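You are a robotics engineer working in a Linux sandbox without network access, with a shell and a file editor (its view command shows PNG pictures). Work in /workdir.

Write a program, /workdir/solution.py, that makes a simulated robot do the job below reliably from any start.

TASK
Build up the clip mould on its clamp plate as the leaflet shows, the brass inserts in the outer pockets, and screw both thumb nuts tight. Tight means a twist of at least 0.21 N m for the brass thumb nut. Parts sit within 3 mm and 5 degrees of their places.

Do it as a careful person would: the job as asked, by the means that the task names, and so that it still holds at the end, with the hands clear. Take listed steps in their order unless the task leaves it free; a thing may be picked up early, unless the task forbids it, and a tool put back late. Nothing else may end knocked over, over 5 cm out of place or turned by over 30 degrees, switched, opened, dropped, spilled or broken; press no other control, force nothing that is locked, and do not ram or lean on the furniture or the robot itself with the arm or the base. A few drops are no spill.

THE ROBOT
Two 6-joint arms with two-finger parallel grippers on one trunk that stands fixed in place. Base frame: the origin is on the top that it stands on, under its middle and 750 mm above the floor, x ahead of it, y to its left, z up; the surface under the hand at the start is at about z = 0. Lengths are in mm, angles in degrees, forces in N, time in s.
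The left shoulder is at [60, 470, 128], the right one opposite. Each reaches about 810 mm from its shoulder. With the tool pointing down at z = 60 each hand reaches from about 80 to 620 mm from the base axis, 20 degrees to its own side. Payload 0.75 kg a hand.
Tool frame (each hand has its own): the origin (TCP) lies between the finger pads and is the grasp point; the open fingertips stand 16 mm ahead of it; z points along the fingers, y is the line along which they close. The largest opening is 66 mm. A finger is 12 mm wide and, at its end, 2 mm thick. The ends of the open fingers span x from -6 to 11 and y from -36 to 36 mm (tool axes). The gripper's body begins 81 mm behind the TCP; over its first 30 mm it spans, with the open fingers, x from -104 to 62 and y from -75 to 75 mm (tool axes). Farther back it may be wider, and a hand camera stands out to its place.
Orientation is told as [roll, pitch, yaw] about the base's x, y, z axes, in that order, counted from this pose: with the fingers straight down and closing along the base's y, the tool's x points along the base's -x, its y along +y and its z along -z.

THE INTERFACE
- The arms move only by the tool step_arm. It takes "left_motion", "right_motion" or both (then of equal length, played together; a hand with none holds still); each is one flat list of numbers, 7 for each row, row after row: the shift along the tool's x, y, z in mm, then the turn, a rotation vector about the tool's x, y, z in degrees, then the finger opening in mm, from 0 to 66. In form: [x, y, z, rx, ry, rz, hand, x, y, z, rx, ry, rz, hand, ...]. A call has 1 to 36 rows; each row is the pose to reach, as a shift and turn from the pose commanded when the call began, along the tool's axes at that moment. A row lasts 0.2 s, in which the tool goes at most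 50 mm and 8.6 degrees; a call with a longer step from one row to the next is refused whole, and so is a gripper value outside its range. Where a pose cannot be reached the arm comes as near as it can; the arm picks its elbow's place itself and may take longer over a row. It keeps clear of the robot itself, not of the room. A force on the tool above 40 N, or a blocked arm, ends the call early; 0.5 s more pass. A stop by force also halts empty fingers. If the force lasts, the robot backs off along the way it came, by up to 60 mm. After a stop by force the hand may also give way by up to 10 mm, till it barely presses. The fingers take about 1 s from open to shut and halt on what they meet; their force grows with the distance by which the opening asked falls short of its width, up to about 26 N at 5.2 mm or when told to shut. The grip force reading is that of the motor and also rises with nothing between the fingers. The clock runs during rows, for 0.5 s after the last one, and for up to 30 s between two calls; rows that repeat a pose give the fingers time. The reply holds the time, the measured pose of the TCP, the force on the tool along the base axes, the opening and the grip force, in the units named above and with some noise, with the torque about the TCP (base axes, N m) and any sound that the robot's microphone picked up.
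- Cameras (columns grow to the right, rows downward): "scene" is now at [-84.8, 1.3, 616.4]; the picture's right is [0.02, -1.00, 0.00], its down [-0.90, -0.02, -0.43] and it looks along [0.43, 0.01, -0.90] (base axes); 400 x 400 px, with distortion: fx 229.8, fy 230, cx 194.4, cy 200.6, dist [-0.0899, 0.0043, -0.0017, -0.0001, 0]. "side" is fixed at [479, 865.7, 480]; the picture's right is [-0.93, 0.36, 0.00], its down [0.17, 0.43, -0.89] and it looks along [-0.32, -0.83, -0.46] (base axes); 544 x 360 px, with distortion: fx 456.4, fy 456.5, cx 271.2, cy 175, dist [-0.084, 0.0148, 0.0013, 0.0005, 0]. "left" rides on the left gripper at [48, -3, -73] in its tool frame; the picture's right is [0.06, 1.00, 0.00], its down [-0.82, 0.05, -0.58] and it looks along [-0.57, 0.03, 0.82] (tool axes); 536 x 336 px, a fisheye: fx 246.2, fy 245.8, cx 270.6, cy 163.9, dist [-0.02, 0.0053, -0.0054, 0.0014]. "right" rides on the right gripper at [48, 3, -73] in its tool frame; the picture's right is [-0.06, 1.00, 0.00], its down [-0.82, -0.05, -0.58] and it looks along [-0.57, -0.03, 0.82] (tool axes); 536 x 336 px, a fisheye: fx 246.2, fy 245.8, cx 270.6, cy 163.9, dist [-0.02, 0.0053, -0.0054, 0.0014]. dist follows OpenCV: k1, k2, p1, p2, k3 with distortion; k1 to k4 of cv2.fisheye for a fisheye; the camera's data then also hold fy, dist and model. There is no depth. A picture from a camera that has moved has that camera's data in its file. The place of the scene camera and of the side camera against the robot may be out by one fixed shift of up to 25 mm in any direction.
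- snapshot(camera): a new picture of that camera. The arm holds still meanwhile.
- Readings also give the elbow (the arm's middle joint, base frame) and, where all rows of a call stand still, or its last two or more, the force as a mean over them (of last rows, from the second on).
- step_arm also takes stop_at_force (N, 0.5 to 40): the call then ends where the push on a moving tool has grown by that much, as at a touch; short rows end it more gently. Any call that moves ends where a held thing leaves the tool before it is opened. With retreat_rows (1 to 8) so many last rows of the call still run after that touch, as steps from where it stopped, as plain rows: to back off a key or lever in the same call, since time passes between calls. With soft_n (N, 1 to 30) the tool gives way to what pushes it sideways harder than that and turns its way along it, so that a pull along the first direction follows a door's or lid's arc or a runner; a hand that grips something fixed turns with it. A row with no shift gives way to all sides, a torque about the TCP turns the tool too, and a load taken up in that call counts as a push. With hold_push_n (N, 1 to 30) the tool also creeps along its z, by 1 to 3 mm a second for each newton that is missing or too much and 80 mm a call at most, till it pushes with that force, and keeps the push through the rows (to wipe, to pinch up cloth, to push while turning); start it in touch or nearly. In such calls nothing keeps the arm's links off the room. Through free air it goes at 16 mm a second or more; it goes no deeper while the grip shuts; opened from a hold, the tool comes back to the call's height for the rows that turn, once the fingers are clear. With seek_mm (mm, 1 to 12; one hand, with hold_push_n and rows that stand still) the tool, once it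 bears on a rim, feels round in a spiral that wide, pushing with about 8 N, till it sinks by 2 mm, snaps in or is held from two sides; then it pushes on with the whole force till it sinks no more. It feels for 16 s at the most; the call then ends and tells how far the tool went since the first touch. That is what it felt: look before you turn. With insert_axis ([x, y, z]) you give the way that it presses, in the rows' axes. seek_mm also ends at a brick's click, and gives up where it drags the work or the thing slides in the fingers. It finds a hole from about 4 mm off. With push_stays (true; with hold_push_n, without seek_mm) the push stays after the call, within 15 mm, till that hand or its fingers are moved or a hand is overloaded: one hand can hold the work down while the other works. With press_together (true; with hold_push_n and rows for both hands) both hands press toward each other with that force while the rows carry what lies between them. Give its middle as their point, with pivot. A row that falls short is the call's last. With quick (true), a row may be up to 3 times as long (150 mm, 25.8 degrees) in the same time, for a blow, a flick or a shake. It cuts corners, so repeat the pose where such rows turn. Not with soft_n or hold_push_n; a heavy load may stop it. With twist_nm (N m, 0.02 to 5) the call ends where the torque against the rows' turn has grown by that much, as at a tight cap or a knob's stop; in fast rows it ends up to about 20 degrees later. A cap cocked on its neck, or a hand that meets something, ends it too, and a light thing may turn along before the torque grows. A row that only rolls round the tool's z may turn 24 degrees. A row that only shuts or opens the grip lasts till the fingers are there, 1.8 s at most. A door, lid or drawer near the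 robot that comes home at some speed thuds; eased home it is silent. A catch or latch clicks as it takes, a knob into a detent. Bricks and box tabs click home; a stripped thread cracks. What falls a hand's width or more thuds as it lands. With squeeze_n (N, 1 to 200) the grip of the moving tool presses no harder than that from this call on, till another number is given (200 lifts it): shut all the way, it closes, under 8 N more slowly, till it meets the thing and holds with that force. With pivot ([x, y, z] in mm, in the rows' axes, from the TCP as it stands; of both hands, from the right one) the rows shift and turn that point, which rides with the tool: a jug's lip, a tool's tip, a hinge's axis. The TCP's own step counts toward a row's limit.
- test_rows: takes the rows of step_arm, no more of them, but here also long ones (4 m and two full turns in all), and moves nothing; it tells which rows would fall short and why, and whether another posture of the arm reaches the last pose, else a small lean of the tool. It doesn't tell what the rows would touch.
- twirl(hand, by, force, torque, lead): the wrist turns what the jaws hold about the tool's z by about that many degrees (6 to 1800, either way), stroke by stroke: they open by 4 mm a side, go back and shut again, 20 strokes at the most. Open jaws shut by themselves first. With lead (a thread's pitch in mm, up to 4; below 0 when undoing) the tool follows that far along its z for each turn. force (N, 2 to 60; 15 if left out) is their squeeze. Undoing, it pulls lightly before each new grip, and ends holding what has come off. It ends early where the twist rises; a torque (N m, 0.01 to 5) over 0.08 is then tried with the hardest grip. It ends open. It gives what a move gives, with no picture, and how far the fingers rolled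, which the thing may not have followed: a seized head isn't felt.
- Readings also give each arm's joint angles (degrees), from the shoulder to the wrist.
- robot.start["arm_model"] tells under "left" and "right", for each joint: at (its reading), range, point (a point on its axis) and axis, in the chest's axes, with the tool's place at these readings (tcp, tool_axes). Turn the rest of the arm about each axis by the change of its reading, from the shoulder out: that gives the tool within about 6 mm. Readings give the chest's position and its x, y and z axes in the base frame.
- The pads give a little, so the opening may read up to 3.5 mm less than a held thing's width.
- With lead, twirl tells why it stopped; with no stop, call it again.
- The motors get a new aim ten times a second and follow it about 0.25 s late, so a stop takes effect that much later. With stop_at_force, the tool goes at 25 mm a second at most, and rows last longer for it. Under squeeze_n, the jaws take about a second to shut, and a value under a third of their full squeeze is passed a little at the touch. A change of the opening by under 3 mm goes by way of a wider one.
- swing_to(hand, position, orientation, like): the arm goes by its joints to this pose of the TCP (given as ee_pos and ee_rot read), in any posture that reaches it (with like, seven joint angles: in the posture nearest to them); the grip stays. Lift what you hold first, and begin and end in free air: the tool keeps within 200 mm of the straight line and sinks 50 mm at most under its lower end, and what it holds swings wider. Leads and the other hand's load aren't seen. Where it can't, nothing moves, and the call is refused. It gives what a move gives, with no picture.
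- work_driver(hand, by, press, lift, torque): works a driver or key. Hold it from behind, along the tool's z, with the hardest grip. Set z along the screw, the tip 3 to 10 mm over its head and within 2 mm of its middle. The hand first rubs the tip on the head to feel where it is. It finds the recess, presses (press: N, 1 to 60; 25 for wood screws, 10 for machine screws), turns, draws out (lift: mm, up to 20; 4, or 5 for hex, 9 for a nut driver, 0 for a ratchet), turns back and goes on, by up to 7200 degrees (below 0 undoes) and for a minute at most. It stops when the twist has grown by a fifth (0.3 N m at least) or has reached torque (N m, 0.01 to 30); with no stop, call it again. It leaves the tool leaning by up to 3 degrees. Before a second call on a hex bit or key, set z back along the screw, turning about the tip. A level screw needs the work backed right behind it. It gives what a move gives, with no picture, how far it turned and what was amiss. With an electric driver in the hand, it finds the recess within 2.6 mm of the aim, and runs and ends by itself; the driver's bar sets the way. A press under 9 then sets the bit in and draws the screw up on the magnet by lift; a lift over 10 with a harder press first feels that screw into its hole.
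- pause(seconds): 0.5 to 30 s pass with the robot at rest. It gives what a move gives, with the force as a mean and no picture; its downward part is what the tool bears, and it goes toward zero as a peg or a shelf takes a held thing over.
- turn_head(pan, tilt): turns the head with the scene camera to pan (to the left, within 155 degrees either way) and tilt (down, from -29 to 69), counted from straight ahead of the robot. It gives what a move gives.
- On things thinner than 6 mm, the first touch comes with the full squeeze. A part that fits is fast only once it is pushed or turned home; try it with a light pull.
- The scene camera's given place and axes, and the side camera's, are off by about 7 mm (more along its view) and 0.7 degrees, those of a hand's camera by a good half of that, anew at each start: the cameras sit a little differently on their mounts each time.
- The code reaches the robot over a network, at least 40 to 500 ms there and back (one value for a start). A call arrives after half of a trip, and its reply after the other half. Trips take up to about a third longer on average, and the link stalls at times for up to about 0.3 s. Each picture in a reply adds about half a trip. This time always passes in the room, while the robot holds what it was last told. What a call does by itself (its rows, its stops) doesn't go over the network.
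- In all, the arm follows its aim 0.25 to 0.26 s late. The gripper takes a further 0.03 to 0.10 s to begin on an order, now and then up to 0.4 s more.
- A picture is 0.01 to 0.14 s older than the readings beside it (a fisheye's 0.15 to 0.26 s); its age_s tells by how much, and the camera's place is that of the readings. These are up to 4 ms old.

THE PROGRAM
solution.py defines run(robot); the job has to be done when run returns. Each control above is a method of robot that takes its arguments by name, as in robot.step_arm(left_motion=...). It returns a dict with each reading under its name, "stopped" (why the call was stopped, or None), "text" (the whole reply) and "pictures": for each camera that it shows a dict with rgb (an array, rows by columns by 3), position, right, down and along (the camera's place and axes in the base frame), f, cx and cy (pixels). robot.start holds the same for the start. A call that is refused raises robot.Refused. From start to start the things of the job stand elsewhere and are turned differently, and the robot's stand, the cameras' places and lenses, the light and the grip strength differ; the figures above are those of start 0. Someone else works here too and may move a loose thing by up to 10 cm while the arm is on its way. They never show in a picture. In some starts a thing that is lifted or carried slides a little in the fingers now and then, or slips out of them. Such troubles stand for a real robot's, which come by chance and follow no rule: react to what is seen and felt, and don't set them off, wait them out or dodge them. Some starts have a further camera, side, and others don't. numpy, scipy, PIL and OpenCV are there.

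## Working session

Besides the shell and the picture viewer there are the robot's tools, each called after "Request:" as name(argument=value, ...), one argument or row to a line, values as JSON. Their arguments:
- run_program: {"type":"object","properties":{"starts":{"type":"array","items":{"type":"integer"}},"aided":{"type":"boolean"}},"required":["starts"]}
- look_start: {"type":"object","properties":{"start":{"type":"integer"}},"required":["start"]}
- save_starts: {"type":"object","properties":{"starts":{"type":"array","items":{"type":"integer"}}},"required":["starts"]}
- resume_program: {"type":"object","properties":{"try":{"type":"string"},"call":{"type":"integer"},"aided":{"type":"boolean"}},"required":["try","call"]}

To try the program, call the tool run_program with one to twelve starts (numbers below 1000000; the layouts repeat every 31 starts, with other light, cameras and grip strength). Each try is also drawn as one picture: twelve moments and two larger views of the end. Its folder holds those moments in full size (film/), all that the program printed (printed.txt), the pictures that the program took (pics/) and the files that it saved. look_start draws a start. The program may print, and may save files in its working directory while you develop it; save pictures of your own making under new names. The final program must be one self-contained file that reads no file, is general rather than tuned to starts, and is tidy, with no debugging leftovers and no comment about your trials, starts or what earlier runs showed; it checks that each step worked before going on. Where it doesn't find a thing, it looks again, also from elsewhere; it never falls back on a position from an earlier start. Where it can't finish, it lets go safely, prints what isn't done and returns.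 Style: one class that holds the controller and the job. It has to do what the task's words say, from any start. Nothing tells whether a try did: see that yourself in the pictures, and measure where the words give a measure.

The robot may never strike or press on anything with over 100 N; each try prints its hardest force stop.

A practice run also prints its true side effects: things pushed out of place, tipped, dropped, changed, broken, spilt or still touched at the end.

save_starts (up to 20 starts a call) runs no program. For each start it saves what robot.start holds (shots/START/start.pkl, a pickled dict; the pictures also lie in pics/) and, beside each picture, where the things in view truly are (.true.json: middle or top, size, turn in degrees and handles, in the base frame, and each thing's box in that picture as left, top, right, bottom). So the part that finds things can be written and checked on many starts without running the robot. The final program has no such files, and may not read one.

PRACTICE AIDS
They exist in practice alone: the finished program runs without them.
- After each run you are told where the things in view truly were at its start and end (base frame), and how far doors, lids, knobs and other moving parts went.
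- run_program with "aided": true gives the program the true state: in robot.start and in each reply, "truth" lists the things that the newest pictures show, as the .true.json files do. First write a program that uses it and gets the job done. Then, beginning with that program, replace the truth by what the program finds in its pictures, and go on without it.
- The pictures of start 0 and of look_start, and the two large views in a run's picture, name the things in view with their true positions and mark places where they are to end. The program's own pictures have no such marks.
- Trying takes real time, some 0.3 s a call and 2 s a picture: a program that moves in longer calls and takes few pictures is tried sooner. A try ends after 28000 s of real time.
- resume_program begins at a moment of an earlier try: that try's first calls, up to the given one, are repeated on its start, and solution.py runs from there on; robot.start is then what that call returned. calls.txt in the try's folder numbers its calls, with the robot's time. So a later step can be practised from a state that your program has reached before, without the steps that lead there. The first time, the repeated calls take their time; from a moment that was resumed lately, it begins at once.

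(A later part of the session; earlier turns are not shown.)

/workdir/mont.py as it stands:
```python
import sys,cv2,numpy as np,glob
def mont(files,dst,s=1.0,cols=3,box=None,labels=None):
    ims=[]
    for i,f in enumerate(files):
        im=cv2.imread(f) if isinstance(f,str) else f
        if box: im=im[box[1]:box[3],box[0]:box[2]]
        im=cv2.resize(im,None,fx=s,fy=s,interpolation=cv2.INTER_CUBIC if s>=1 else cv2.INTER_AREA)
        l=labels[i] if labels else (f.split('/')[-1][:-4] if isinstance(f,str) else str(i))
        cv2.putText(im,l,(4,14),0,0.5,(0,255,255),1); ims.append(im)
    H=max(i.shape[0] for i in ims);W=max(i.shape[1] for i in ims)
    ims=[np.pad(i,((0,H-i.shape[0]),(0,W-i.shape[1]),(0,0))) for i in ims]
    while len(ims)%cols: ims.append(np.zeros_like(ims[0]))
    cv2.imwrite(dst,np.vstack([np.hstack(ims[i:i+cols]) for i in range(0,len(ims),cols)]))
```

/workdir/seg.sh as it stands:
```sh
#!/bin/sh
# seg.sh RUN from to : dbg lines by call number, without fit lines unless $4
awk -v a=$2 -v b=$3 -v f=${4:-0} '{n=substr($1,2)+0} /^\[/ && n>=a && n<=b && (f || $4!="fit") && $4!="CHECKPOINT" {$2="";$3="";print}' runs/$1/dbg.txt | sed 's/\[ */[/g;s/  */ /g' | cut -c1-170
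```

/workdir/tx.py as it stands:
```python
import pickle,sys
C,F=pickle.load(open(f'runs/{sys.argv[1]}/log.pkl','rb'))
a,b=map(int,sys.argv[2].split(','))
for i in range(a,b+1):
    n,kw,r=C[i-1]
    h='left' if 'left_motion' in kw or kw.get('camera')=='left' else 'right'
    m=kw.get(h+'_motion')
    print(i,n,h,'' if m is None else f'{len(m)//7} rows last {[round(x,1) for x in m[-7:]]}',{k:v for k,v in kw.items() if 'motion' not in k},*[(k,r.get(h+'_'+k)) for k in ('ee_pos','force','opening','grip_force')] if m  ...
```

View /workdir/v/a.png

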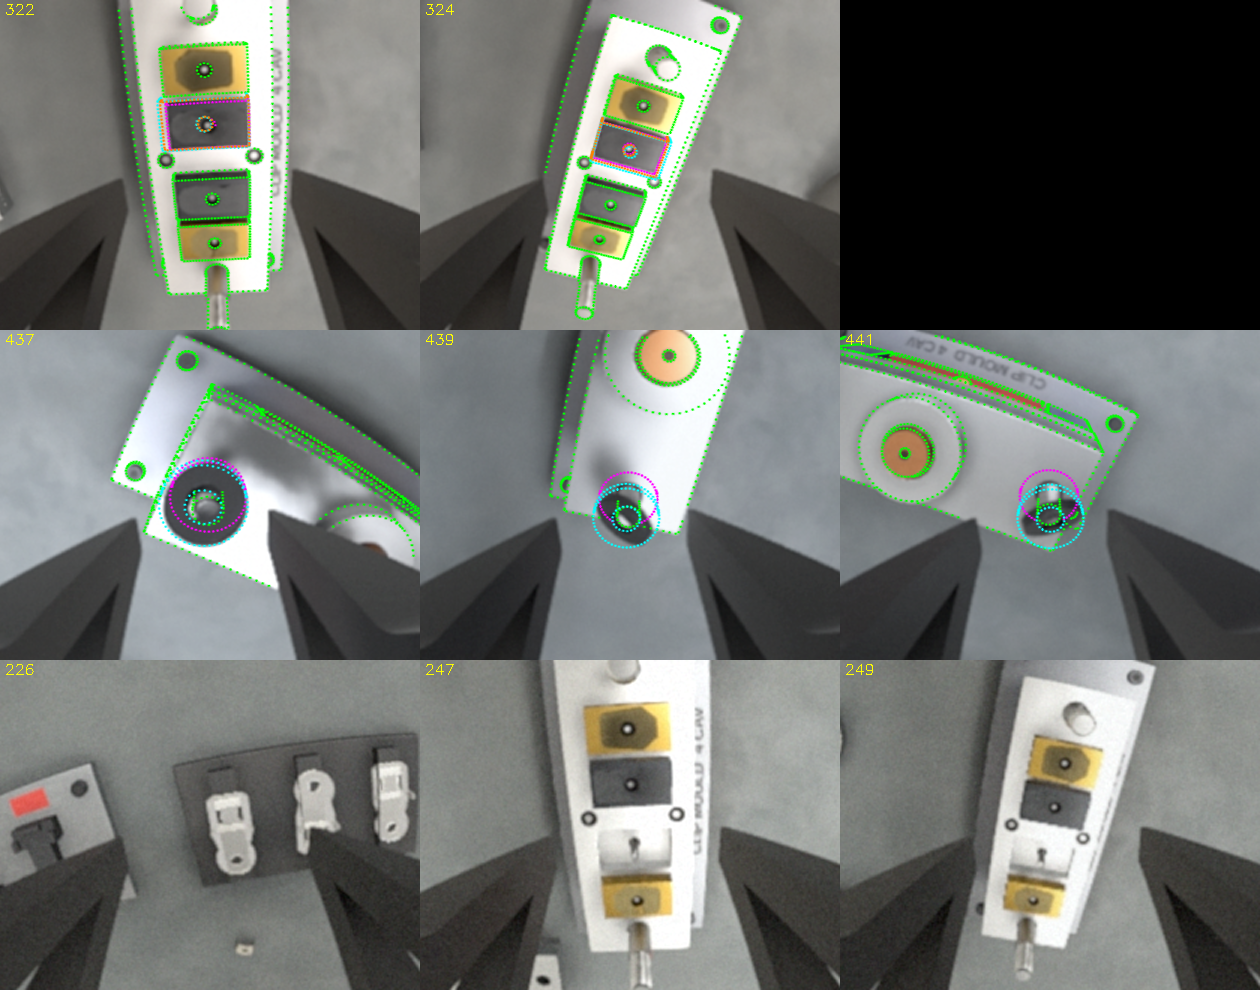

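```bash
cd /workdir && ./seg.sh 023_start3 420 441 | cut -c1-110; python tx.py 023_start3 429,436 | cut -c1-230;  python ov.py 023_start3 423,425,427,433 2 190,90,350,220 4; grep -h "in hand" runs/023_*/dbg.txt | awk '{if ($(NF-4)<0.56) c++} END{print c, NR}'; grep "in hand" runs/023_*/dbg.txt | awk '{if ($(NF-4)<0.56) print}' | cut -c10-110 | sed 's/  */ /g' | head -12
```

```text
[420 stirred 1.5 [-1.23 -0.56 19.86 -0.01 0.39 -0.03]
[421 down [-2.4 -1. 5.04 -0.62 1.21 0.09]
[422 in hand [-8.7 -0.3 -6.4 0.1 0.3 -0. ] 0.46 0.12 n 22 15
[422 seen 0.6928568725858705 [-2.27 -1.06 5.03 -0.62 1.24 0.05]
[426 in hand [-4.3 0.5 0.1 0. 4.1 0. ] 0.37 0.29 n 21 15
[426 seen 0.7350312829292732 [-0.2 0.33 39.71 -0.2 0.34 -0.12]
[428 in hand [-5.5 0.4 2.3 -0. 0.6 -0. ] 0.32 0.38 n 19 15
[428 seen 0.7488262954724066 [-0.9 -0.02 30.36 -0.16 0.25 -0.15]
[430 settled [-0.25 0.45 28.22 -0.03 0.07 0.11]
[431 at 22.299999999999997 [-0.86 -0.42 20.13 0.02 -0.03 0.14]
[432 down [-1.85 -1.25 3.4 -0.46 0.79 -0.07]
[433 in hand [-3.1 0.7 -1.2 0. 7.8 0. ] 0.38 0.44 n 10 15
[433 seen 0.6536554621167284 [-1.85 -1.23 3.5 -0.5 0.85 -0.09]
[437 inspect washer 0.38 21 [-0.78 2.07 1.54 -0.61 -0.3 0. ]
[439 inspect washer 0.31 24 [-0.83 -1.01 21.49 0.22 -0.29 -0. ]
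[441 inspect washer 0.32 25 [0.55 0.29 22.29 -0.1 0.14 -0. ]
[441 ===== thumb nut
[441 plan thumb nut right [174. -299.] cost 0.0 w 30.0 lean 0 turn 60 (-66.0, 0, 104.5) q 0 0
429 step_arm right 1 rows last [-1.4, -1.2, 0.5, -0.1, -0.1, -0.2, 0.0] {} ('ee_pos', [268.3, 16.4, 134.3]) ('force', [1.1, 3.3, 3.3]) ('opening', 21.5) ('grip_force', 22.8)  []
430 step_arm right 1 rows last [-0.7, -0.3, 0.6, -0.1, -0.1, 0.1, 0.0] {} ('ee_pos', [267.9, 15.8, 132.7]) ('force', [0.4, 0.7, 2.6]) ('opening', 21.5) ('grip_force', 23.0)  []
431 step_arm right 6 rows last [0.7, -0.5, 8.9, 0.1, 0.2, -0.1, 0.0] {} ('ee_pos', [268.0, 16.9, 124.6]) ('force', [1.9, 3.4, 3.0]) ('opening', 21.5) ('grip_force', 22.4)  []
432 step_arm right 7 rows last [0.3, -0.5, 2.9, 1.3, 1.6, -0.2, 0.0] {} ('ee_pos', [268.3, 17.8, 107.8]) ('force', [6.5, 15.2, 4.8]) ('opening', 21.5) ('grip_force', 22.9)  []
433 snapshot right  {'camera': 'right'}  
434 step_arm right 2 rows last [2.5, -0.6, 0.3, -0.1, 0.1, 0.1, 0.0] {} ('ee_pos', [268.3, 17.9, 108.0]) ('force', [-0.3, -2.2, -2.2]) ('opening', 21.5) ('grip_force', 22.8)  []
435 step_arm right 2 rows last [0.0, 0.0, 0.0, 0.0, 0.0, 0.0, 32.5] {} ('ee_pos', [268.9, 18.3, 107.2]) ('force', [4.3, 9.1, 2.8]) ('opening', 32.5) ('grip_force', 0.0)  []
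436 step_arm right 6 rows last [2.8, 0.6, -32.5, -0.5, -0.4, 0.3, 32.5] {} ('ee_pos', [268.9, 18.5, 144.5]) ('force', [-3.8, -11.9, -4.5]) ('opening', 32.5) ('grip_force', 0.1)  []
17 805
start0/dbg.txt:[380 1207s 141c] in hand [-0.3 0.1 0.5 0. 0.1 -0. ] 0.50 0.31 n 33 15
start0/dbg.txt:[416 1296s 148c] in hand [-0.3 0.1 0.6 0. 0.6 -0. ] 0.52 0.29 n 33 15
start10/dbg.txt:[444 1498s 192c] in hand [-0.1 0. 0.3 -0. 0. 0. ] 0.53 0.33 n 33 15
start11/dbg.txt:[417 1328s 149c] in hand [-0.1 0.1 0.6 0. 0.1 0. ] 0.54 0.37 n 34 15
start11/dbg.txt:[456 1426s 156c] in hand [ 1. -0. 0.3 -0. -8.1 -0. ] 0.48 0.19 n 28 15
start13/dbg.txt:[399 1380s 189c] in hand [-0. 0. 0.1 0. -0. -0. ] 0.55 0.31 n 35 15
start13/dbg.txt:[458 1524s 200c] in hand [-0.2 0. 0.4 0. 0.1 -0. ] 0.52 0.29 n 32 15
start2/dbg.txt:[351 1251s 134c] in hand [ 0.9 0.1 1. 0. -11.9 0. ] 0.54 0.32 n 31 15
start3/dbg.txt:[396 1284s 162c] in hand [-0. -0. 0.1 0. -0. 0. ] 0.55 0.28 n 36 15
start3/dbg.txt:[416 1340s 165c] in hand [-0.6 -0.1 0.6 -0. 0.2 -0. ] 0.55 0.29 n 36 15
start3/dbg.txt:[422 1358s 166c] in hand [-8.7 -0.3 -6.4 0.1 0.3 -0. ] 0.46 0.12 n 22 15
start3/dbg.txt:[426 1365s 167c] in hand [-4.3 0.5 0.1 0. 4.1 0. ] 0.37 0.29 n 21 15
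```

```bash
cd /workdir && ls && wc -l src/*.py && cat mk.sh && cat exp.py && cat dbg.py
```

```text
cstat.py
dbg.py
det.pkl
dev.py
ed.py
exp.py
exp2.py
exp3.py
jl.py
mk.sh
mock.py
mont.py
off.py
old
ov.py
pics
pk.py
plot.py
runs
seg.sh
shots
sid.py
sid2.py
sm.sh
solution.py
src
start0
t1.py
t2.py
t3.py
t_det.py
t_held.py
t_mould.py
tx.py
up.py
v
   81 src/a_head.py
   78 src/b_cam.py
  255 src/c_fit.py
   51 src/d_hand.py
   72 src/e_kin.py
  174 src/f_parts.py
  157 src/g_find.py
  954 src/z_job.py
 1822 total
#!/bin/sh
cat src/[a-z]_*.py dbg.py ${1:-exp.py} > solution.py
def run(robot):
    b=MouldBuilder(Spy(robot))
    try: b.work()
    finally: dump()


# ======== development aids ========
import pickle, time, sys, traceback, zlib, resource
cv2.setNumThreads(1)
class Cap(Exception): pass
np.set_printoptions(precision=2, suppress=True, linewidth=200)
LOGF = open('dbg.txt', 'w'); FITS = []; CALLS = []
T0 = time.time(); CAP = 3600
def say(*a, only=True): only and print(f'[{len(CALLS)} {time.time()-T0:.0f}s {time.process_time():.0f}c]', *a, file=LOGF, flush=True); a[0] in ('END','MISHAP') and print('    at', [f.name for f in traceback.extract_tb(sys.exc_info()[2])], file=LOGF, flush=True)
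class Spy:
    def __init__(s, r): s.r = r; s.start = r.start; s.Refused = r.Refused
    def __getattr__(s, n):
        def f(**kw):
            if time.time() - T0 > CAP: raise Cap()
            rep = getattr(s.r, n)(**kw); CALLS.append((n, kw, {k: v for k, v in rep.items() if k not in ('pictures', 'text')}))
            if rep.get('stopped'): say('STOPPED', n, rep['stopped'])
            for k in rep:
                if 'reach' in k or 'sound' in k or 'hear' in k: say('NOTE', k, rep[k])
            return rep
        return f
_locate = locate
def locate(view, shape, start, doubt, others=()):
    r = _locate(view, shape, start, doubt, others)
    o = outline(view, shape, r.T, others)
    who = sys._getframe(1).f_code.co_name
    if who == 'attempt' and FITS and FITS[-1][0] == len(CALLS) and FITS[-1][5] == who:
        if FITS[-1][4] > r.share: return r
        FITS.pop()
    FITS.append((len(CALLS), o.pixels.astype(np.float32), None, r.T.copy(), r.share, who))
    if sys._getframe(1).f_code.co_name not in ('attempt','take_in','<listcomp>','find_leaflets','inspect'): say('  fit', len(shape.edges), 'moved', twist(inverse(start) @ r.T).round(1), f'share {r.share:.2f} n {r.count:.0f} rms {r.rms:.2f} stray {r.stray:.1f}')
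    return r
def dump(): pickle.dump((CALLS, FITS), open('log.pkl', 'wb')); dump_views()
def truth(rep, name): return [t for t in rep['truth'] if name in t['name']]
class _P(pickle.Pickler):
    def persistent_id(s, o):
        for i, k in enumerate(ORDER + [STAND]):
            if o is k: return (i, -1)
            for j, t in enumerate(k.stances + k.tumbles):
                if o is t: return (i, j)
class _U(pickle.Unpickler):
    def persistent_load(s, p):
        k = (ORDER + [STAND])[p[0]]
        return k if p[1] < 0 else (k.stances + k.tumbles)[p[1]]
def checkpoint(b, name, **extra):
    _P(open(f'cp_{name}.pkl', 'wb')).dump((len(CALLS), {k: v for k, v in b.__dict__.items() if k not in ('robot', 'reply')}, extra)); say('CHECKPOINT', name, resource.getrusage(0).ru_maxrss // 1024, 'MB'); dump()
def restore(robot, path):
    n, d, extra = _U(open(path, 'rb')).load(); b = MouldBuilder.__new__(MouldBuilder); b.__dict__.update(d); b.robot = Spy(robot)
    return b, extra
VIEWS=[];LAST=[]
_make_view=make_view
def flush_views():
    while LAST:
        v=LAST.pop(0);VIEWS.append(dict(call=v.call,T=v.T,f=v.f,c=v.c,k=v.k,fisheye=v.fisheye,clear=zlib.compress(np.packbits(v.clear,axis=1).tobytes()),shape=v.clear.shape))
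def make_view(p):
    flush_views();v=_make_view(p);v.call=len(CALLS);LAST.append(v);return v
def dump_views(): flush_views();pickle.dump(VIEWS,open('views.pkl','wb'))
```

```bash
cd /workdir && cat src/z_job.py
```

```text
# ---------------------------------------------------------------- the controller and the job

TRAVEL_Z = 170.0
RELAY = 5.0          # the cost of setting a part down on the way, in the measure of MouldBuilder.effort
RIGHTING = 25.0      # the cost of each quarter turn that a fallen part still needs after that
TIGHT = 0.37         # N m as read at the wrist, of which some 0.05 are the wrist's own friction
SURVEY = ((300, 170, 90), (300, 460, 90), (130, 220, 0), (400, 300, 0), (300, 20, 90), (300, 320, 90), (270, 220, 0))
SECOND_SURVEY = ((200, 60, 0), (380, 60, 0), (380, 200, 0), (400, 360, 0), (340, 540, 0), (240, 580, 90),
                 (240, 300, 0), (60, 260, -90), (100, 120, 0))

# A joint stops short of its aim by a sag and half a dead band, both of which grow with the load on the
# shoulder. These are learnt along with the error in the pose that the robot holds as its command.
COMMAND, SAGS, PLAYS, BY_LOAD = slice(0, 6), slice(6, 12), slice(12, 18), slice(18, 20)
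FRICTION = np.array([0] * 6 + [0, 0.1, -0.13, 0.05, -0.11, 0] + [0.14, 0.37, 0.41, 0.08, 0.24, 0.18] + [-2.05, 1.0])
FRICTION_SPREAD = np.array([2, 2, 3, 0.4, 0.4, 0.2] + [0.02, 0.3, 0.2, 0.08, 0.1, 0.02]
                           + [0.05, 0.2, 0.12, 0.04, 0.08, 0.06] + [0.5, 0.3])


class MouldBuilder:
    def __init__(self, robot):
        self.robot = robot
        start = robot.start
        self.state = np.zeros(60)
        self.doubt = np.diag(np.r_[ARM_SPREAD, ARM_SPREAD, np.ones(6)] ** 2)
        self.arms = [Record(name=name, side=side, chain=arm_chain(start["arm_model"][name], start["chest position"]),
                            errors=slice(first, first + 27), jaws=66.0, held=None, parked=False, looked_from=np.eye(4),
                            way=np.zeros(6), friction=FRICTION.copy(), friction_doubt=np.diag(FRICTION_SPREAD ** 2))
                     for name, side, first in (("left", 1, 0), ("right", -1, 27))]
        self.read(start)
        for arm in self.arms:
            arm.aim = solve(lambda q: forward(arm.chain, q), pose(arm.T_read[:3, 3] + (0, 0, 7)) @ DOWN, arm.q)[0]
            view = make_view(start["pictures"][arm.name])
            found = locate(view, finger_model(arm.opening), inverse(view.T) @ arm.T_read, (4, 4, 4, 0.25, 0.25, 0.25))
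            arm.mount = inverse(found.T)
        feet = [arm.chain.points[0, :2] for arm in self.arms]
        self.body, self.keep_out = model(body_items(feet, 30, 72)), model(body_items(feet, 33, 105))
        self.built = clamp_plate_items()
        self.mould = model(self.built)
        self.open_seats = {part.name: list(part.seats) for part in ORDER}
        self.loose_nuts = {x: z for x, _, z in NUT.seats}
        self.leaflets, self.things, self.last_seen, self.gone_missing = [], [], {}, set()

    # ------------------------------------------------------------ where things are

    def read(self, reply):
        self.reply = reply
        for arm in self.arms:
            roll, pitch, yaw = reply[arm.name + "_ee_rot"]
            G = upright(*reply[arm.name + "_ee_pos"], yaw) @ pose(turn=(0, pitch, 0)) @ pose(turn=(roll, 0, 0)) @ DOWN
            arm.T_read = G
            arm.opening = reply[arm.name + "_opening"]
            q = np.array(reply[arm.name + "_joint angles"], float)[JOINTS]
            T, J = forward(arm.chain, q)
            weight = 1 / np.array([0.1, 0.1, 0.1, 0.06, 0.06, 0.06])
            miss, J = np.r_[G[:3, 3] - T[:3, 3], twist(G @ inverse(T))[3:]] * weight, J * weight[:, None]
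            arm.q = q + np.linalg.solve(J.T @ J + np.eye(6) / 0.04 ** 2, J.T @ miss)

    def kinematics(self, arm):
        return lambda q: true_tool(arm.chain, self.state[arm.errors], q)

    def tool(self, arm):
        return self.kinematics(arm)(arm.q)[0]

    def mount(self, arm, state=None):
        return arm.mount @ pose(*(self.state if state is None else state)[arm.errors][MOUNT].reshape(2, 3))

    def camera(self, arm, state=None):
        state = self.state if state is None else state
        return true_tool(arm.chain, state[arm.errors], arm.q)[0] @ self.mount(arm, state)

    def place(self, slot, state=None):
        x, y, yaw = (self.state if state is None else state)[slot]
        return upright(x, y, 0, yaw)

    def assume(self, slot, place, spread):
        """Starts the estimate of the mould or of a part anew."""
        self.state[slot] = place[0, 3], place[1, 3], yaw_of(place)
        self.doubt[slot, :] = self.doubt[:, slot] = 0
        self.doubt[slot, slot] = np.diag(np.square(spread))

    def look(self, arm):
        view = make_view(self.robot.snapshot(camera=arm.name)["pictures"][arm.name])
        way = twist(inverse(arm.looked_from) @ arm.T_read)
        keep = np.exp(-(np.linalg.norm(way[:3]) + np.linalg.norm(way[3:]) + 5) / 150)
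        rest = np.arange(60)[arm.errors][REST]
        self.state[rest] *= keep
        self.doubt[rest, :] *= keep
        self.doubt[:, rest] *= keep
        self.doubt[rest, rest] += (1 - keep ** 2) * ARM_SPREAD[REST] ** 2
        arm.looked_from = arm.T_read
        view.T = self.camera(arm)
        mask_fingers(view, arm.mount, arm.opening)
        return view

    def sight(self, arm, view, shape, slot, others=(), least=0.55):
        """Finds the mould or a resting part in a view, and learns from it about that and about the arm.

        Gives the share of its outline that was found, or 0 where that is too little to go by.
        """
        prior = inverse(self.camera(arm)) @ self.place(slot)
        H = np.zeros((6, 60))
        for i in np.r_[arm.errors, slot]:
            state = self.state + 0.01 * (np.arange(60) == i)
            H[:, i] = twist(inverse(self.camera(arm, state) @ prior) @ self.place(slot, state)) / 0.01
        S = H @ self.doubt @ H.T + np.diag([0.15, 0.15, 0.3, 0.15, 0.15, 0.05]) ** 2
        others = [(other, inverse(view.T) @ T) for other, T in others]
        found = locate(view, shape, prior, S, others + ([(arm.held.kind.shape, arm.held.T)] if arm.held else []))
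        if found.share < least or found.count < 15:
            return 0.0
        gain = self.doubt @ H.T @ np.linalg.inv(S)
        change = gain @ twist(inverse(prior) @ found.T)
        self.state += change
        self.doubt -= gain @ (S - found.cov) @ gain.T
        self.doubt += np.diag(0.03 * change) ** 2
        view.T = self.camera(arm)
        return found.share

    def sight_mould(self, arm, view, others=()):
        self.doubt[MOULD, MOULD] += np.diag([0.1, 0.1, 0.04]) ** 2
        return self.sight(arm, view, self.mould, MOULD, others, 0.63)

    def sight_held(self, arm, view):
        """Finds the held part, which may have slid or tipped between the pads; its pose is kept in the camera's frame."""
        held, others = arm.held, [(self.mould, inverse(view.T) @ self.place(MOULD))]
        pads = inverse(arm.mount) @ pose((PAD_X, 0, TIP_Z - 4))

        def attempt(T, spread, handicap=0.0):
            at = inverse(T) @ pads
            J = np.array([twist(at @ pose(step[:3], step[3:]) @ inverse(at)) for step in np.eye(6) * 0.01]).T / 0.01
            result = locate(view, held.kind.shape, T, J @ np.diag(np.square(spread)) @ J.T, others)
            gripped = gap(held.kind.shape, result.T, [pads[:3, 3]]) < 4
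            result.merit = result.count * (2 - 1 / max(result.share, 0.01) - 0.8 * result.rms - handicap) - 999 * (not gripped)
            return result

        tight, loose = (1, 0.7, 1, 0.5, 0.6, 0.6), (3.5, 0.8, 3.5, 1, 1.7, 1)
        fits = [attempt(held.T, tight), attempt(held.T, loose, 0.1)]
        if max(result.share for result in fits) < held.share - 0.12:
            fits += [attempt(pads @ pose(turn=(0, tilt, 0)) @ inverse(pads) @ held.first, loose, 0.15 + 0.01 * abs(tilt))
                     for tilt in range(-24, 25, 4)]
        found = max(fits, key=lambda result: result.merit)
        say('in hand', twist(inverse(pads) @ found.T @ inverse(held.T) @ pads).round(1), f'{found.share:.2f} {found.rms:.2f} n {found.count:.0f}', len(fits))
        if found.share > 0.5 and found.merit > -999:
            held.T, held.share, held.seen = found.T, max(found.share, held.share - 0.03), True

    def take_in(self, view, known=None):
        """Enters what a view shows in the map of the table; known is a thing that has just been placed better."""
        for i, (shape, T) in enumerate(self.leaflets):
            found = locate(view, shape, inverse(view.T) @ T, (14, 14, 2, 0.5, 0.5, 1.5))
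            if found.share > 0.88 and found.count > 50:
                T = view.T @ found.T
                self.leaflets[i] = shape, upright(*T[:2, 3], 0, yaw_of(T))
        stances = STAND.stances + [stance for part in ORDER if self.open_seats[part.name]
                                   for stance in part.stances + part.tumbles * (part.name in self.gone_missing)]
        fixed = self.leaflets + [(self.mould, self.place(MOULD)), (self.body, pose())]
        for new in detect(view, stances, fixed):
            rivals = [old for old in self.things
                      if clash(new, old, view.T[:3, 3]) or old.kind is new.kind and apart(old.T, new.T) < 26]
            if all(old is not known and new.distance < max(old.distance + 30, 300)
                   and (old.kind is not STAND or new.kind is STAND) for old in rivals):
                self.things = [old for old in self.things if not any(old is rival for rival in rivals)] + [new]

    def loose(self, part):
        return [thing for thing in self.things if thing.kind is part]

    def forget(self, thing):
        self.things = [other for other in self.things if other is not thing]
        self.last_seen[thing.kind.name] = thing.T[:2, 3]

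    def room(self, points, skip=None):
        """The gap between some points and all that stands on the table."""
        solids = [(thing.stance.shape, thing.T) for thing in self.things
                  if thing is not skip and np.linalg.norm(thing.T[:2, 3] - points[0, :2]) < 260]
        return min(self.room_aloft(points), *(gap(*s, points) for s in solids + [(self.mould, self.place(MOULD))]))

    def room_aloft(self, points):
        return min([gap(self.keep_out, pose(), points)] + [gap(*leaflet, points) - 4 for leaflet in self.leaflets])

    # ------------------------------------------------------------ moving

    def send(self, arm, aims, **options):
        """Commands a run of joint aims, in as many rows and calls as the limits ask for."""
        rows, last = [], arm.aim
        for aim in aims:
            step = twist(inverse(forward(arm.chain, last)[0]) @ forward(arm.chain, aim)[0])
            count = int(max(np.linalg.norm(step[:3]) / 46, np.linalg.norm(step[3:]) / 8.2)) + 1
            rows += [last + (aim - last) * i / count for i in range(1, count + 1)]
            last = aim
        while rows:
            back = inverse(forward(arm.chain, arm.aim)[0])
            motion = []
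            while rows and len(motion) < 36 and (not motion or np.linalg.norm(motion[-1][3:6]) < 165):
                arm.aim = rows.pop(0)
                motion.append([*twist(back @ forward(arm.chain, arm.aim)[0]), arm.jaws])
            self.play_rows(arm, motion, **options)

    def play_rows(self, arm, motion, **options):
        self.read(self.robot.step_arm(**{arm.name + "_motion": np.ravel(motion).tolist()}, **options))
        reason = self.reply.get("stopped") or next((key for key in self.reply if "out of reach" in key), None)
        if reason:
            self.lose_command(arm)
            raise RuntimeError(reason)

    def roll(self, arm, by, pace=20.0):
        """Rolls the wrist alone, clockwise as seen from above, and gives the torque that it then bears."""
        count = int(abs(by) / pace) + 1
        arm.aim = arm.aim + (np.arange(6) == 5) * by * -arm.side
        self.play_rows(arm, [(0, 0, 0, 0, 0, by * min(i / count, 1), arm.jaws) for i in range(1, count + 3)])
        return self.reply[arm.name + "_ft_torque"][2]

    def lose_command(self, arm):
        """After a call that went its own way, guesses the robot's command from where the arm is."""
        arm.aim, arm.way = arm.q + self.band(arm, arm.q)[0], np.zeros(6)
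        arm.friction_doubt[COMMAND, COMMAND] += np.diag([8, 8, 12, 1.2, 1.2, 0.6]) ** 2

    def load(self, arm, q):
        upper, fore = np.sin(np.radians([q[1] + 11, q[1] + q[2] + 11]))
        return (0.55 * upper + 0.45 * fore) * (1 + (arm.held.kind.weight if arm.held else 0))

    def band(self, arm, q):
        """The middle and the half width of each joint's dead band, in the posture q."""
        sag, play = np.outer(arm.friction[BY_LOAD] * self.load(arm, q), np.arange(6) == 1)
        return arm.friction[SAGS] + sag, np.maximum(arm.friction[PLAYS] + play, 0.03)

    def lead(self, arm, path):
        """The aims for a joint path: each joint is led by its dead band on the side to which it goes."""
        last, aims = arm.q.copy(), []
        for q in path:
            going = np.abs(q - last) > 0.04
            arm.way = np.where(going, np.sign(q - last), arm.way)
            last = np.where(going, q, last)
            sag, play = self.band(arm, q)
            aims.append(q + sag + arm.way * play)
        return aims

    def follow(self, arm, path, hold=2, free=True, **options):
        before, aims = arm.q.copy(), self.lead(arm, path)
        self.send(arm, aims + aims[-1:] * hold, **options)
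        if free:
            self.learn_friction(arm, before)

    def learn_friction(self, arm, before):
        """Learns from where the joints that moved have come to rest."""
        went = np.abs(arm.q - before) > 0.4
        if not went.any():
            return
        T, J = forward(arm.chain, arm.q)
        per_move, lever = np.linalg.inv(J), np.eye(6)
        lever[:3, 3:] = np.radians(np.cross(np.eye(3), T[:3, 3] - (300, 0, 100))).T
        by_load = np.outer(np.arange(6) == 1, (1, arm.way[1])) * self.load(arm, arm.q)
        H = np.c_[-per_move @ lever, np.eye(6), np.diag(arm.way), by_load][went]
        sag, play = self.band(arm, arm.q)
        miss = (arm.aim - arm.q - sag - arm.way * play)[went]
        P = arm.friction_doubt + np.diag(FRICTION_SPREAD ** 2) * 0.002
        S = H @ P @ H.T + (0.6 * per_move[:, :3] @ per_move[:, :3].T + 0.02 * np.eye(6))[np.ix_(went, went)]
        S *= max(1, miss @ np.linalg.solve(S, miss) / 20)
        gain = P @ H.T @ np.linalg.inv(S)
        arm.friction, arm.friction_doubt = arm.friction + gain @ miss, P - gain @ H @ P
        arm.aim = arm.aim + per_move @ lever @ arm.friction[COMMAND]
        arm.friction[COMMAND] = 0

    def joints_for(self, arm, goal, margin=4):
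        """The joint angles that reach goal with the elbow up, or None."""
        offset = goal[:2, 3] - arm.chain.points[0, :2]
        guess = arm.chain.at.copy()
        home = arm.chain.home[:2, 3] - arm.chain.points[0, :2]
        swing = wrap(np.degrees(np.arctan2(offset[1], offset[0]) - np.arctan2(home[1], home[0])))
        guess[0] += swing * arm.chain.axes[0, 2]
< truncated lines 271-641 >
...turn place @ inverse(self.mount(arm) @ arm.held.T)

    def offset(self, arm, seat):
        """Where the held part is, as seen from its seat."""
        return twist(inverse(seat) @ self.camera(arm) @ arm.held.T)

    def deliver(self, arm):
        """Seats the held part, or sets it down for a hand or a grip that suits the seat better."""
        part, seat = arm.held.kind, arm.held.seat
        grip = Record(T=self.carrying(arm, pose()), width=arm.held.width)
        (cost, turn), taker = self.seating(arm, part, grip, seat), self.best_seating(part, seat)
        say('held', twist(grip.T @ inverse(DOWN)), f'seating {cost:.1f} turn {turn} best {taker.cost:.1f}', taker.arm.name)
        if cost > taker.cost + RELAY + 2 or arm.held.mishaps > 1:
            self.set_down(arm, [(taker.arm, taker.grip)])
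            return
        for _ in range(2):
            if self.fit_part(arm, seat, turn):
                self.release(arm)
                self.inspect(arm, part, seat, felt_in=True)
                return
        raise RuntimeError("it does not go in")

    def set_down(self, arm, takers):
        """Leaves the held part on the table, as upright as the grip allows."""
        part = arm.held.kind
        stance, rest = landing(part, self.carrying(arm, pose()))
        if stance.quarters and takers:
            takers = [(other, grip) for other in self.arms for grip in grips(stance)
                      if landing(part, grip.T)[0].quarters < stance.quarters]
        place = self.free_place(arm, stance, rest, takers) @ rest
        self.travel(arm, self.carrying(arm, lifted(place, 70)))
        arm.held.seen = True
        self.check_held(arm, self.look(arm))
        self.move(arm, self.carrying(arm, lifted(place, 6)), 12)
        self.settle(arm, leaned(arm.chain, self.carrying(arm, lifted(place, 6)), LONGEST_REACH), (0, 0, TIP_Z), (3, 3, 1))
        self.move(arm, self.carrying(arm, lifted(place, -3)), 3, free=False)
        say('set down', self.offset(arm, place))
        place = self.camera(arm) @ arm.held.T @ inverse(rest)
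        self.release(arm)
        self.things.append(Record(kind=part, stance=stance, T=upright(*place[:2, 3], 0, yaw_of(place)),
                                  distance=250, misses=[]))

    def bearing_down(self, arm, depth):
        """The aim that has the shoulder press the tool down, and leaves the other joints at ease."""
        (sag, play), J = self.band(arm, arm.q), self.kinematics(arm)(arm.q)[1]
        arm.way = np.array([0, 1, 0, 0, 0, 0.0])
        return arm.q + sag + arm.way * (play + depth / abs(J[2, 1]))

    def stir(self, arm, size, turn):
        """Bears down, and rubs the held part about by the waist and the wrist."""
        across, play = np.linalg.norm(self.kinematics(arm)(arm.q)[1][:2], axis=0), self.band(arm, arm.q)[1]
        share = np.arange(1, 29) / 28
        swell = np.minimum(0.35 + share, 1)
        angle = 2 * np.pi * 4 * share
        aims = np.tile(self.bearing_down(arm, 2.5 + size), (30, 1))
        aims[:28, 0] += np.sin(angle) * (play[0] + swell * 2 * size / across[0])
        aims[:28, 4] += np.cos(angle * 1.25) * (play[4] + swell * size / across[4])
        aims[:28, 5] += np.sin(angle * 0.75) * (play[5] + swell * turn)
        self.send(arm, aims)

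    def lower(self, arm, seat):
        """Lowers the held part on to its seat, and feels it in wherever it catches."""
        part = arm.held.kind
        for z in [catch - seat[2, 3] for catch in part.catches]:
            if self.offset(arm, seat)[2] > z + 8:
                self.move(arm, self.carrying(arm, lifted(seat, z + 2)), 8)
            self.move(arm, self.carrying(arm, lifted(seat, z - 4)), 3, free=False)
            say('at', z, self.offset(arm, seat))
            for size in (1.5, 2.5, 3.5):
                if self.offset(arm, seat)[2] > z - 2:
                    self.stir(arm, size, 0 if part.round else 0.4 * size)
                    say('  stirred', size, self.offset(arm, seat))
            if self.offset(arm, seat)[2] > z - 2:
                return False
        self.move(arm, self.carrying(arm, lifted(seat, -4)), 6, free=False)
        say('down', self.offset(arm, seat))
        return True

    def fit_part(self, arm, seat_at, turn):
        """Lines the held part up over its seat and lowers it; lifts it again if it does not get there."""
        part = arm.held.kind

        def seat(z=0.0):
            return lifted(self.place(MOULD) @ upright(*seat_at, turn), z)

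        def observe(mould_shows=True):
            view = self.look(arm)
            self.check_held(arm, view)
            seen = mould_shows and self.sight_mould(arm, view)
            say('seen', seen, self.offset(arm, seat()))
            return seen

        top, hides_mould = part.catches[0] - seat_at[2], part.size[0] > 80
        high = max(top + 15, 70 - seat_at[2])
        hovers = [leaned(arm.chain, self.carrying(arm, seat(high) @ pose((0, side, 0))))
                  for side in ((-100, 100, -75, 75) if hides_mould else (0,))]
        self.travel(arm, min(hovers, key=lambda T: self.effort(arm, T, arm.opening)))
        if not observe():
            self.calibrate(arm, 1)
            self.travel(arm, self.carrying(arm, seat(high)))
        if hides_mould:
            self.move(arm, self.carrying(arm, seat(high)))
        self.move(arm, self.carrying(arm, seat(top + 6)), 8, hold=3)
        observe()
        self.settle(arm, self.carrying(arm, seat(top + 6)), (self.mount(arm) @ arm.held.T)[:3, 3], (0.8, 4, 0.7), 3)
        say('settled', self.offset(arm, seat()))
        if self.lower(arm, seat()):
            observe(not hides_mould)
            if self.offset(arm, seat())[2] < min(max(part.catches[-1] - seat_at[2] - 2, 2), 5):
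                return True
        self.relax(arm)
        self.move(arm, lifted(self.tool(arm), top + 12 - self.offset(arm, seat())[2]), 8)
        return False

    def release(self, arm):
        self.relax(arm)
        self.set_jaws(arm, arm.opening + 11)
        arm.held = None
        self.rise(arm)

    def inspect(self, arm, part, seat, felt_in=False):
        """Looks whether a part sits in a seat, and ticks that off; a part that hangs above it goes back on the map."""
        hanging = []
        for z, turn in ((None, 0), (180, 40), (180, -40)):
            if z:
                self.travel(arm, self.viewpoint(arm, moved(self.place(MOULD), seat)[:2], z, turn))
            view = self.look(arm)
            self.sight_mould(arm, view, [(part.shape, self.place(MOULD) @ pose(seat))])
            mould = inverse(view.T) @ self.place(MOULD)
            fits = [locate(view, part.shape, mould @ pose((*seat[:2], level)), (1, 1, 1.5, 1.5, 1.5, 0.01 if part.round else 2),
                           [(self.mould, mould)]) for level in (seat[2], *part.catches)]
            found = max(fits, key=lambda result: result.share - 0.3 * result.rms + 0.05 * (result is fits[0]))
            off = twist(inverse(mould @ pose(seat)) @ found.T)
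            say('inspect', part.name, f'{found.share:.2f} {found.count:.0f}', off)
            if found.share > 0.6 and found.count > 12:
                if np.linalg.norm(off[:3]) < 3 and np.linalg.norm(off[3:]) < 4.5:
                    return self.tick_off(part, seat)
                hanging.append((found.share, *off))
        if len(hanging) > felt_in and max(hanging)[0] > 0.6 + 0.15 * felt_in:
            _, x, y, z, roll, pitch, yaw = max(hanging)
            stance = stance_of(part, pose((0, 0, seat[2] + z), (roll, pitch, 0)), part.size + (0, 0, seat[2] + z), 360)
            T = self.place(MOULD) @ upright(seat[0] + x, seat[1] + y, 0, yaw)
            self.things.append(Record(kind=part, stance=stance, T=T, distance=0, misses=[]))
        elif felt_in:
            self.tick_off(part, seat)

    def tick_off(self, part, seat):
        self.open_seats[part.name].remove(seat)
        if part is not NUT:
            self.built = self.built + shifted(part.items, seat)
            self.mould = model(self.built)

    def recover(self, arm, part):
        """Gets the hand up and clear after a mishap, and looks whether a part that it lost fell into its seat."""
        if arm.held:
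            arm.held.mishaps += 1
            self.set_jaws(arm, 0)
        lost = arm.held and not self.holds(arm)
        if lost:
            self.last_seen[part.name] = self.tool(arm)[:2, 3]
            self.gone_missing.add(part.name)
            arm.held = None
            self.set_jaws(arm, part.size[:2].max() + 10)
        here = self.tool(arm)
        self.rise(arm)
        for seat in list(self.open_seats[part.name]) if lost else ():
            if apart(here, self.place(MOULD) @ pose(seat)) < 30:
                self.inspect(arm, part, seat)

    def persist(self, step, recover, tries):
        """Repeats a step till it tells of success, and recovers from each mishap before it goes on."""
        mishap = None
        for _ in range(tries):
            try:
                if mishap:
                    mishap = None
                    recover()
                if step():
                    return
            except (RuntimeError, self.robot.Refused) as error:
                mishap = error
                say('MISHAP', repr(error))
        raise RuntimeError(mishap or "it would not work")

    def add(self, part):
        """Puts one more part of a kind into the mould."""
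        seats = self.open_seats[part.name]
        wanted = len(seats)

        def step():
            if len(seats) == wanted:
                if not self.arm.held:
                    self.fetch(part)
                self.deliver(self.arm)
            return len(seats) < wanted

        self.persist(step, lambda: self.recover(self.arm, part), 16)

    # ------------------------------------------------------------ the nuts

    def over_nut(self, arm, x):
        """Rolls the open hand back over the nut at x, measures how high that stands, and centres on it."""
        self.roll(arm, -160 + arm.side * arm.q[5])
        view, expected = self.look(arm), pose((x, 0, self.loose_nuts[x]))
        self.sight_mould(arm, view, [(NUT.shape, self.place(MOULD) @ expected)])
        mould = inverse(view.T) @ self.place(MOULD)
        found = locate(view, NUT.shape, mould @ expected, (0.5, 0.5, 3, 1, 1, 0.01))
        if found.share > 0.5:
            self.loose_nuts[x] = (inverse(mould) @ found.T)[2, 3]
        say('nut', twist(inverse(mould) @ found.T), f'{found.share:.2f}')
        self.settle(arm, self.nut_grip(arm, x), (0, 0, 10), (1, 1.5, 1), 4)

    def nut_grip(self, arm, x):
        at = moved(self.place(MOULD), (x, 0, self.loose_nuts[x] + NUT.tips + TIP_Z))
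        return upright(*at, yaw_of(self.tool(arm)) + 180) @ DOWN

    def tighten(self, arm):
        """Turns a nut that is almost down in small steps; tells whether it has become tight."""
        twists = [0.0, 0.0]
        while (-arm.side * arm.q[5] < 155 and np.mean(twists[-2:]) < TIGHT and twists[-1] < TIGHT + 0.08
               and sum(t > 0.15 for t in twists) < 24):
            twists.append(self.roll(arm, 9 if len(twists) > 4 and max(twists[-2:]) < 0.12 else 3))
        say('twists', np.array(twists[2:]))
        self.roll(arm, arm.side * (arm.aim[5] - arm.q[5]))
        return np.sort(twists)[-2:].mean() > TIGHT - 0.05 or max(twists) > TIGHT + 0.08

    def screw_down(self, x):
        """Runs the nut down the stud at x stroke by stroke; tells whether it has got tight."""
        stud = moved(self.place(MOULD), (x, 0, 0))[:2]
        arm = self.nearest_arm(stud)
        self.use(arm)
        arm.jaws = 40.0
        above = self.viewpoint(arm, stud, TRAVEL_Z, 0)
        above[:2, 3] = stud
        self.travel(arm, above)
        self.sight_mould(arm, self.look(arm), [(NUT.shape, self.place(MOULD) @ pose((x, 0, self.loose_nuts[x])))])
        self.move(arm, lifted(self.nut_grip(arm, x), 2), 10)
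        tight, strokes = False, 0
        while not tight and strokes < 14:
            strokes += 1
            self.over_nut(arm, x)
            z = self.loose_nuts[x]
            self.set_jaws(arm, 0, squeeze_n=200 if z < NUT_SEAT + 2 else 10)
            if z < NUT_SEAT + 2:
                tight = self.tighten(arm)
            else:
                if z > THREAD_START - 2:
                    self.send(arm, [self.bearing_down(arm, 2.0)] * 2)
                self.roll(arm, 315)
                say('stroke', self.reply[arm.name + "_ft_torque"][2], arm.opening)
            self.relax(arm)
            self.set_jaws(arm, 40)
            self.loose_nuts[x] = max(z - 0.87 * PITCH, NUT_SEAT)
        self.rise(arm)
        return tight

    def back_off(self):
        self.set_jaws(self.arm, max(self.arm.jaws, 40))
        self.rise(self.arm)

    # ------------------------------------------------------------ the job

    def explore(self):
        self.find_mould()
        for arm in sorted(self.arms, key=lambda arm: arm is not self.nearest_arm(self.state[MOULD][:2])):
            self.calibrate(arm)
        self.survey(self.all_found, SURVEY, 290)
        say('things', [(t.kind.name, *t.T[:2, 3].round().tolist()) for t in self.things])
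        checkpoint(self, 'map')
        return True

    def assemble(self):
        for part in ORDER:
            while self.open_seats[part.name]:
                say('=====', part.name)
                self.add(part)
                checkpoint(self, f'{part.name.split()[0]}{len(self.open_seats[part.name])}')
        for x in list(self.loose_nuts):
            say('===== screw', x)
            self.persist(lambda: self.screw_down(x), self.back_off, 3)
            del self.loose_nuts[x]

    def put_away(self):
        """Stands whatever is still in the hand on a free place of the table."""
        if self.holds(self.arm):
            self.set_down(self.arm, [])
        self.arm.held = None
        return True

    def clear_hands(self):
        for arm in sorted(self.arms, key=lambda arm: arm is not self.arm):
            self.arm = arm
            self.park(arm)
        return True

    def attempt(self, step, tries=3):
        self.persist(step, lambda: self.rise(self.arm), tries)

    def work(self):
        """Does the job; where it cannot, it lets go safely and tells what is left."""
        try:
            self.attempt(self.explore)
            self.assemble()
            print("The mould is built up and both thumb nuts are tight.")
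        except (RuntimeError, LookupError) as error:
            left = [f"{len(seats)} x {name}" for name, seats in self.open_seats.items() if seats]
            print(f"Gave up: {error}. Not in place: {', '.join(left) or 'nothing'}. "
                  f"Thumb nuts not tight: {len(self.loose_nuts)}.")
            say('END', repr(error))
        for step in (self.put_away, self.clear_hands):
            try:
                self.attempt(step)
            except RuntimeError as error:
                print(f"The hands may not be clear: {error}.")
```

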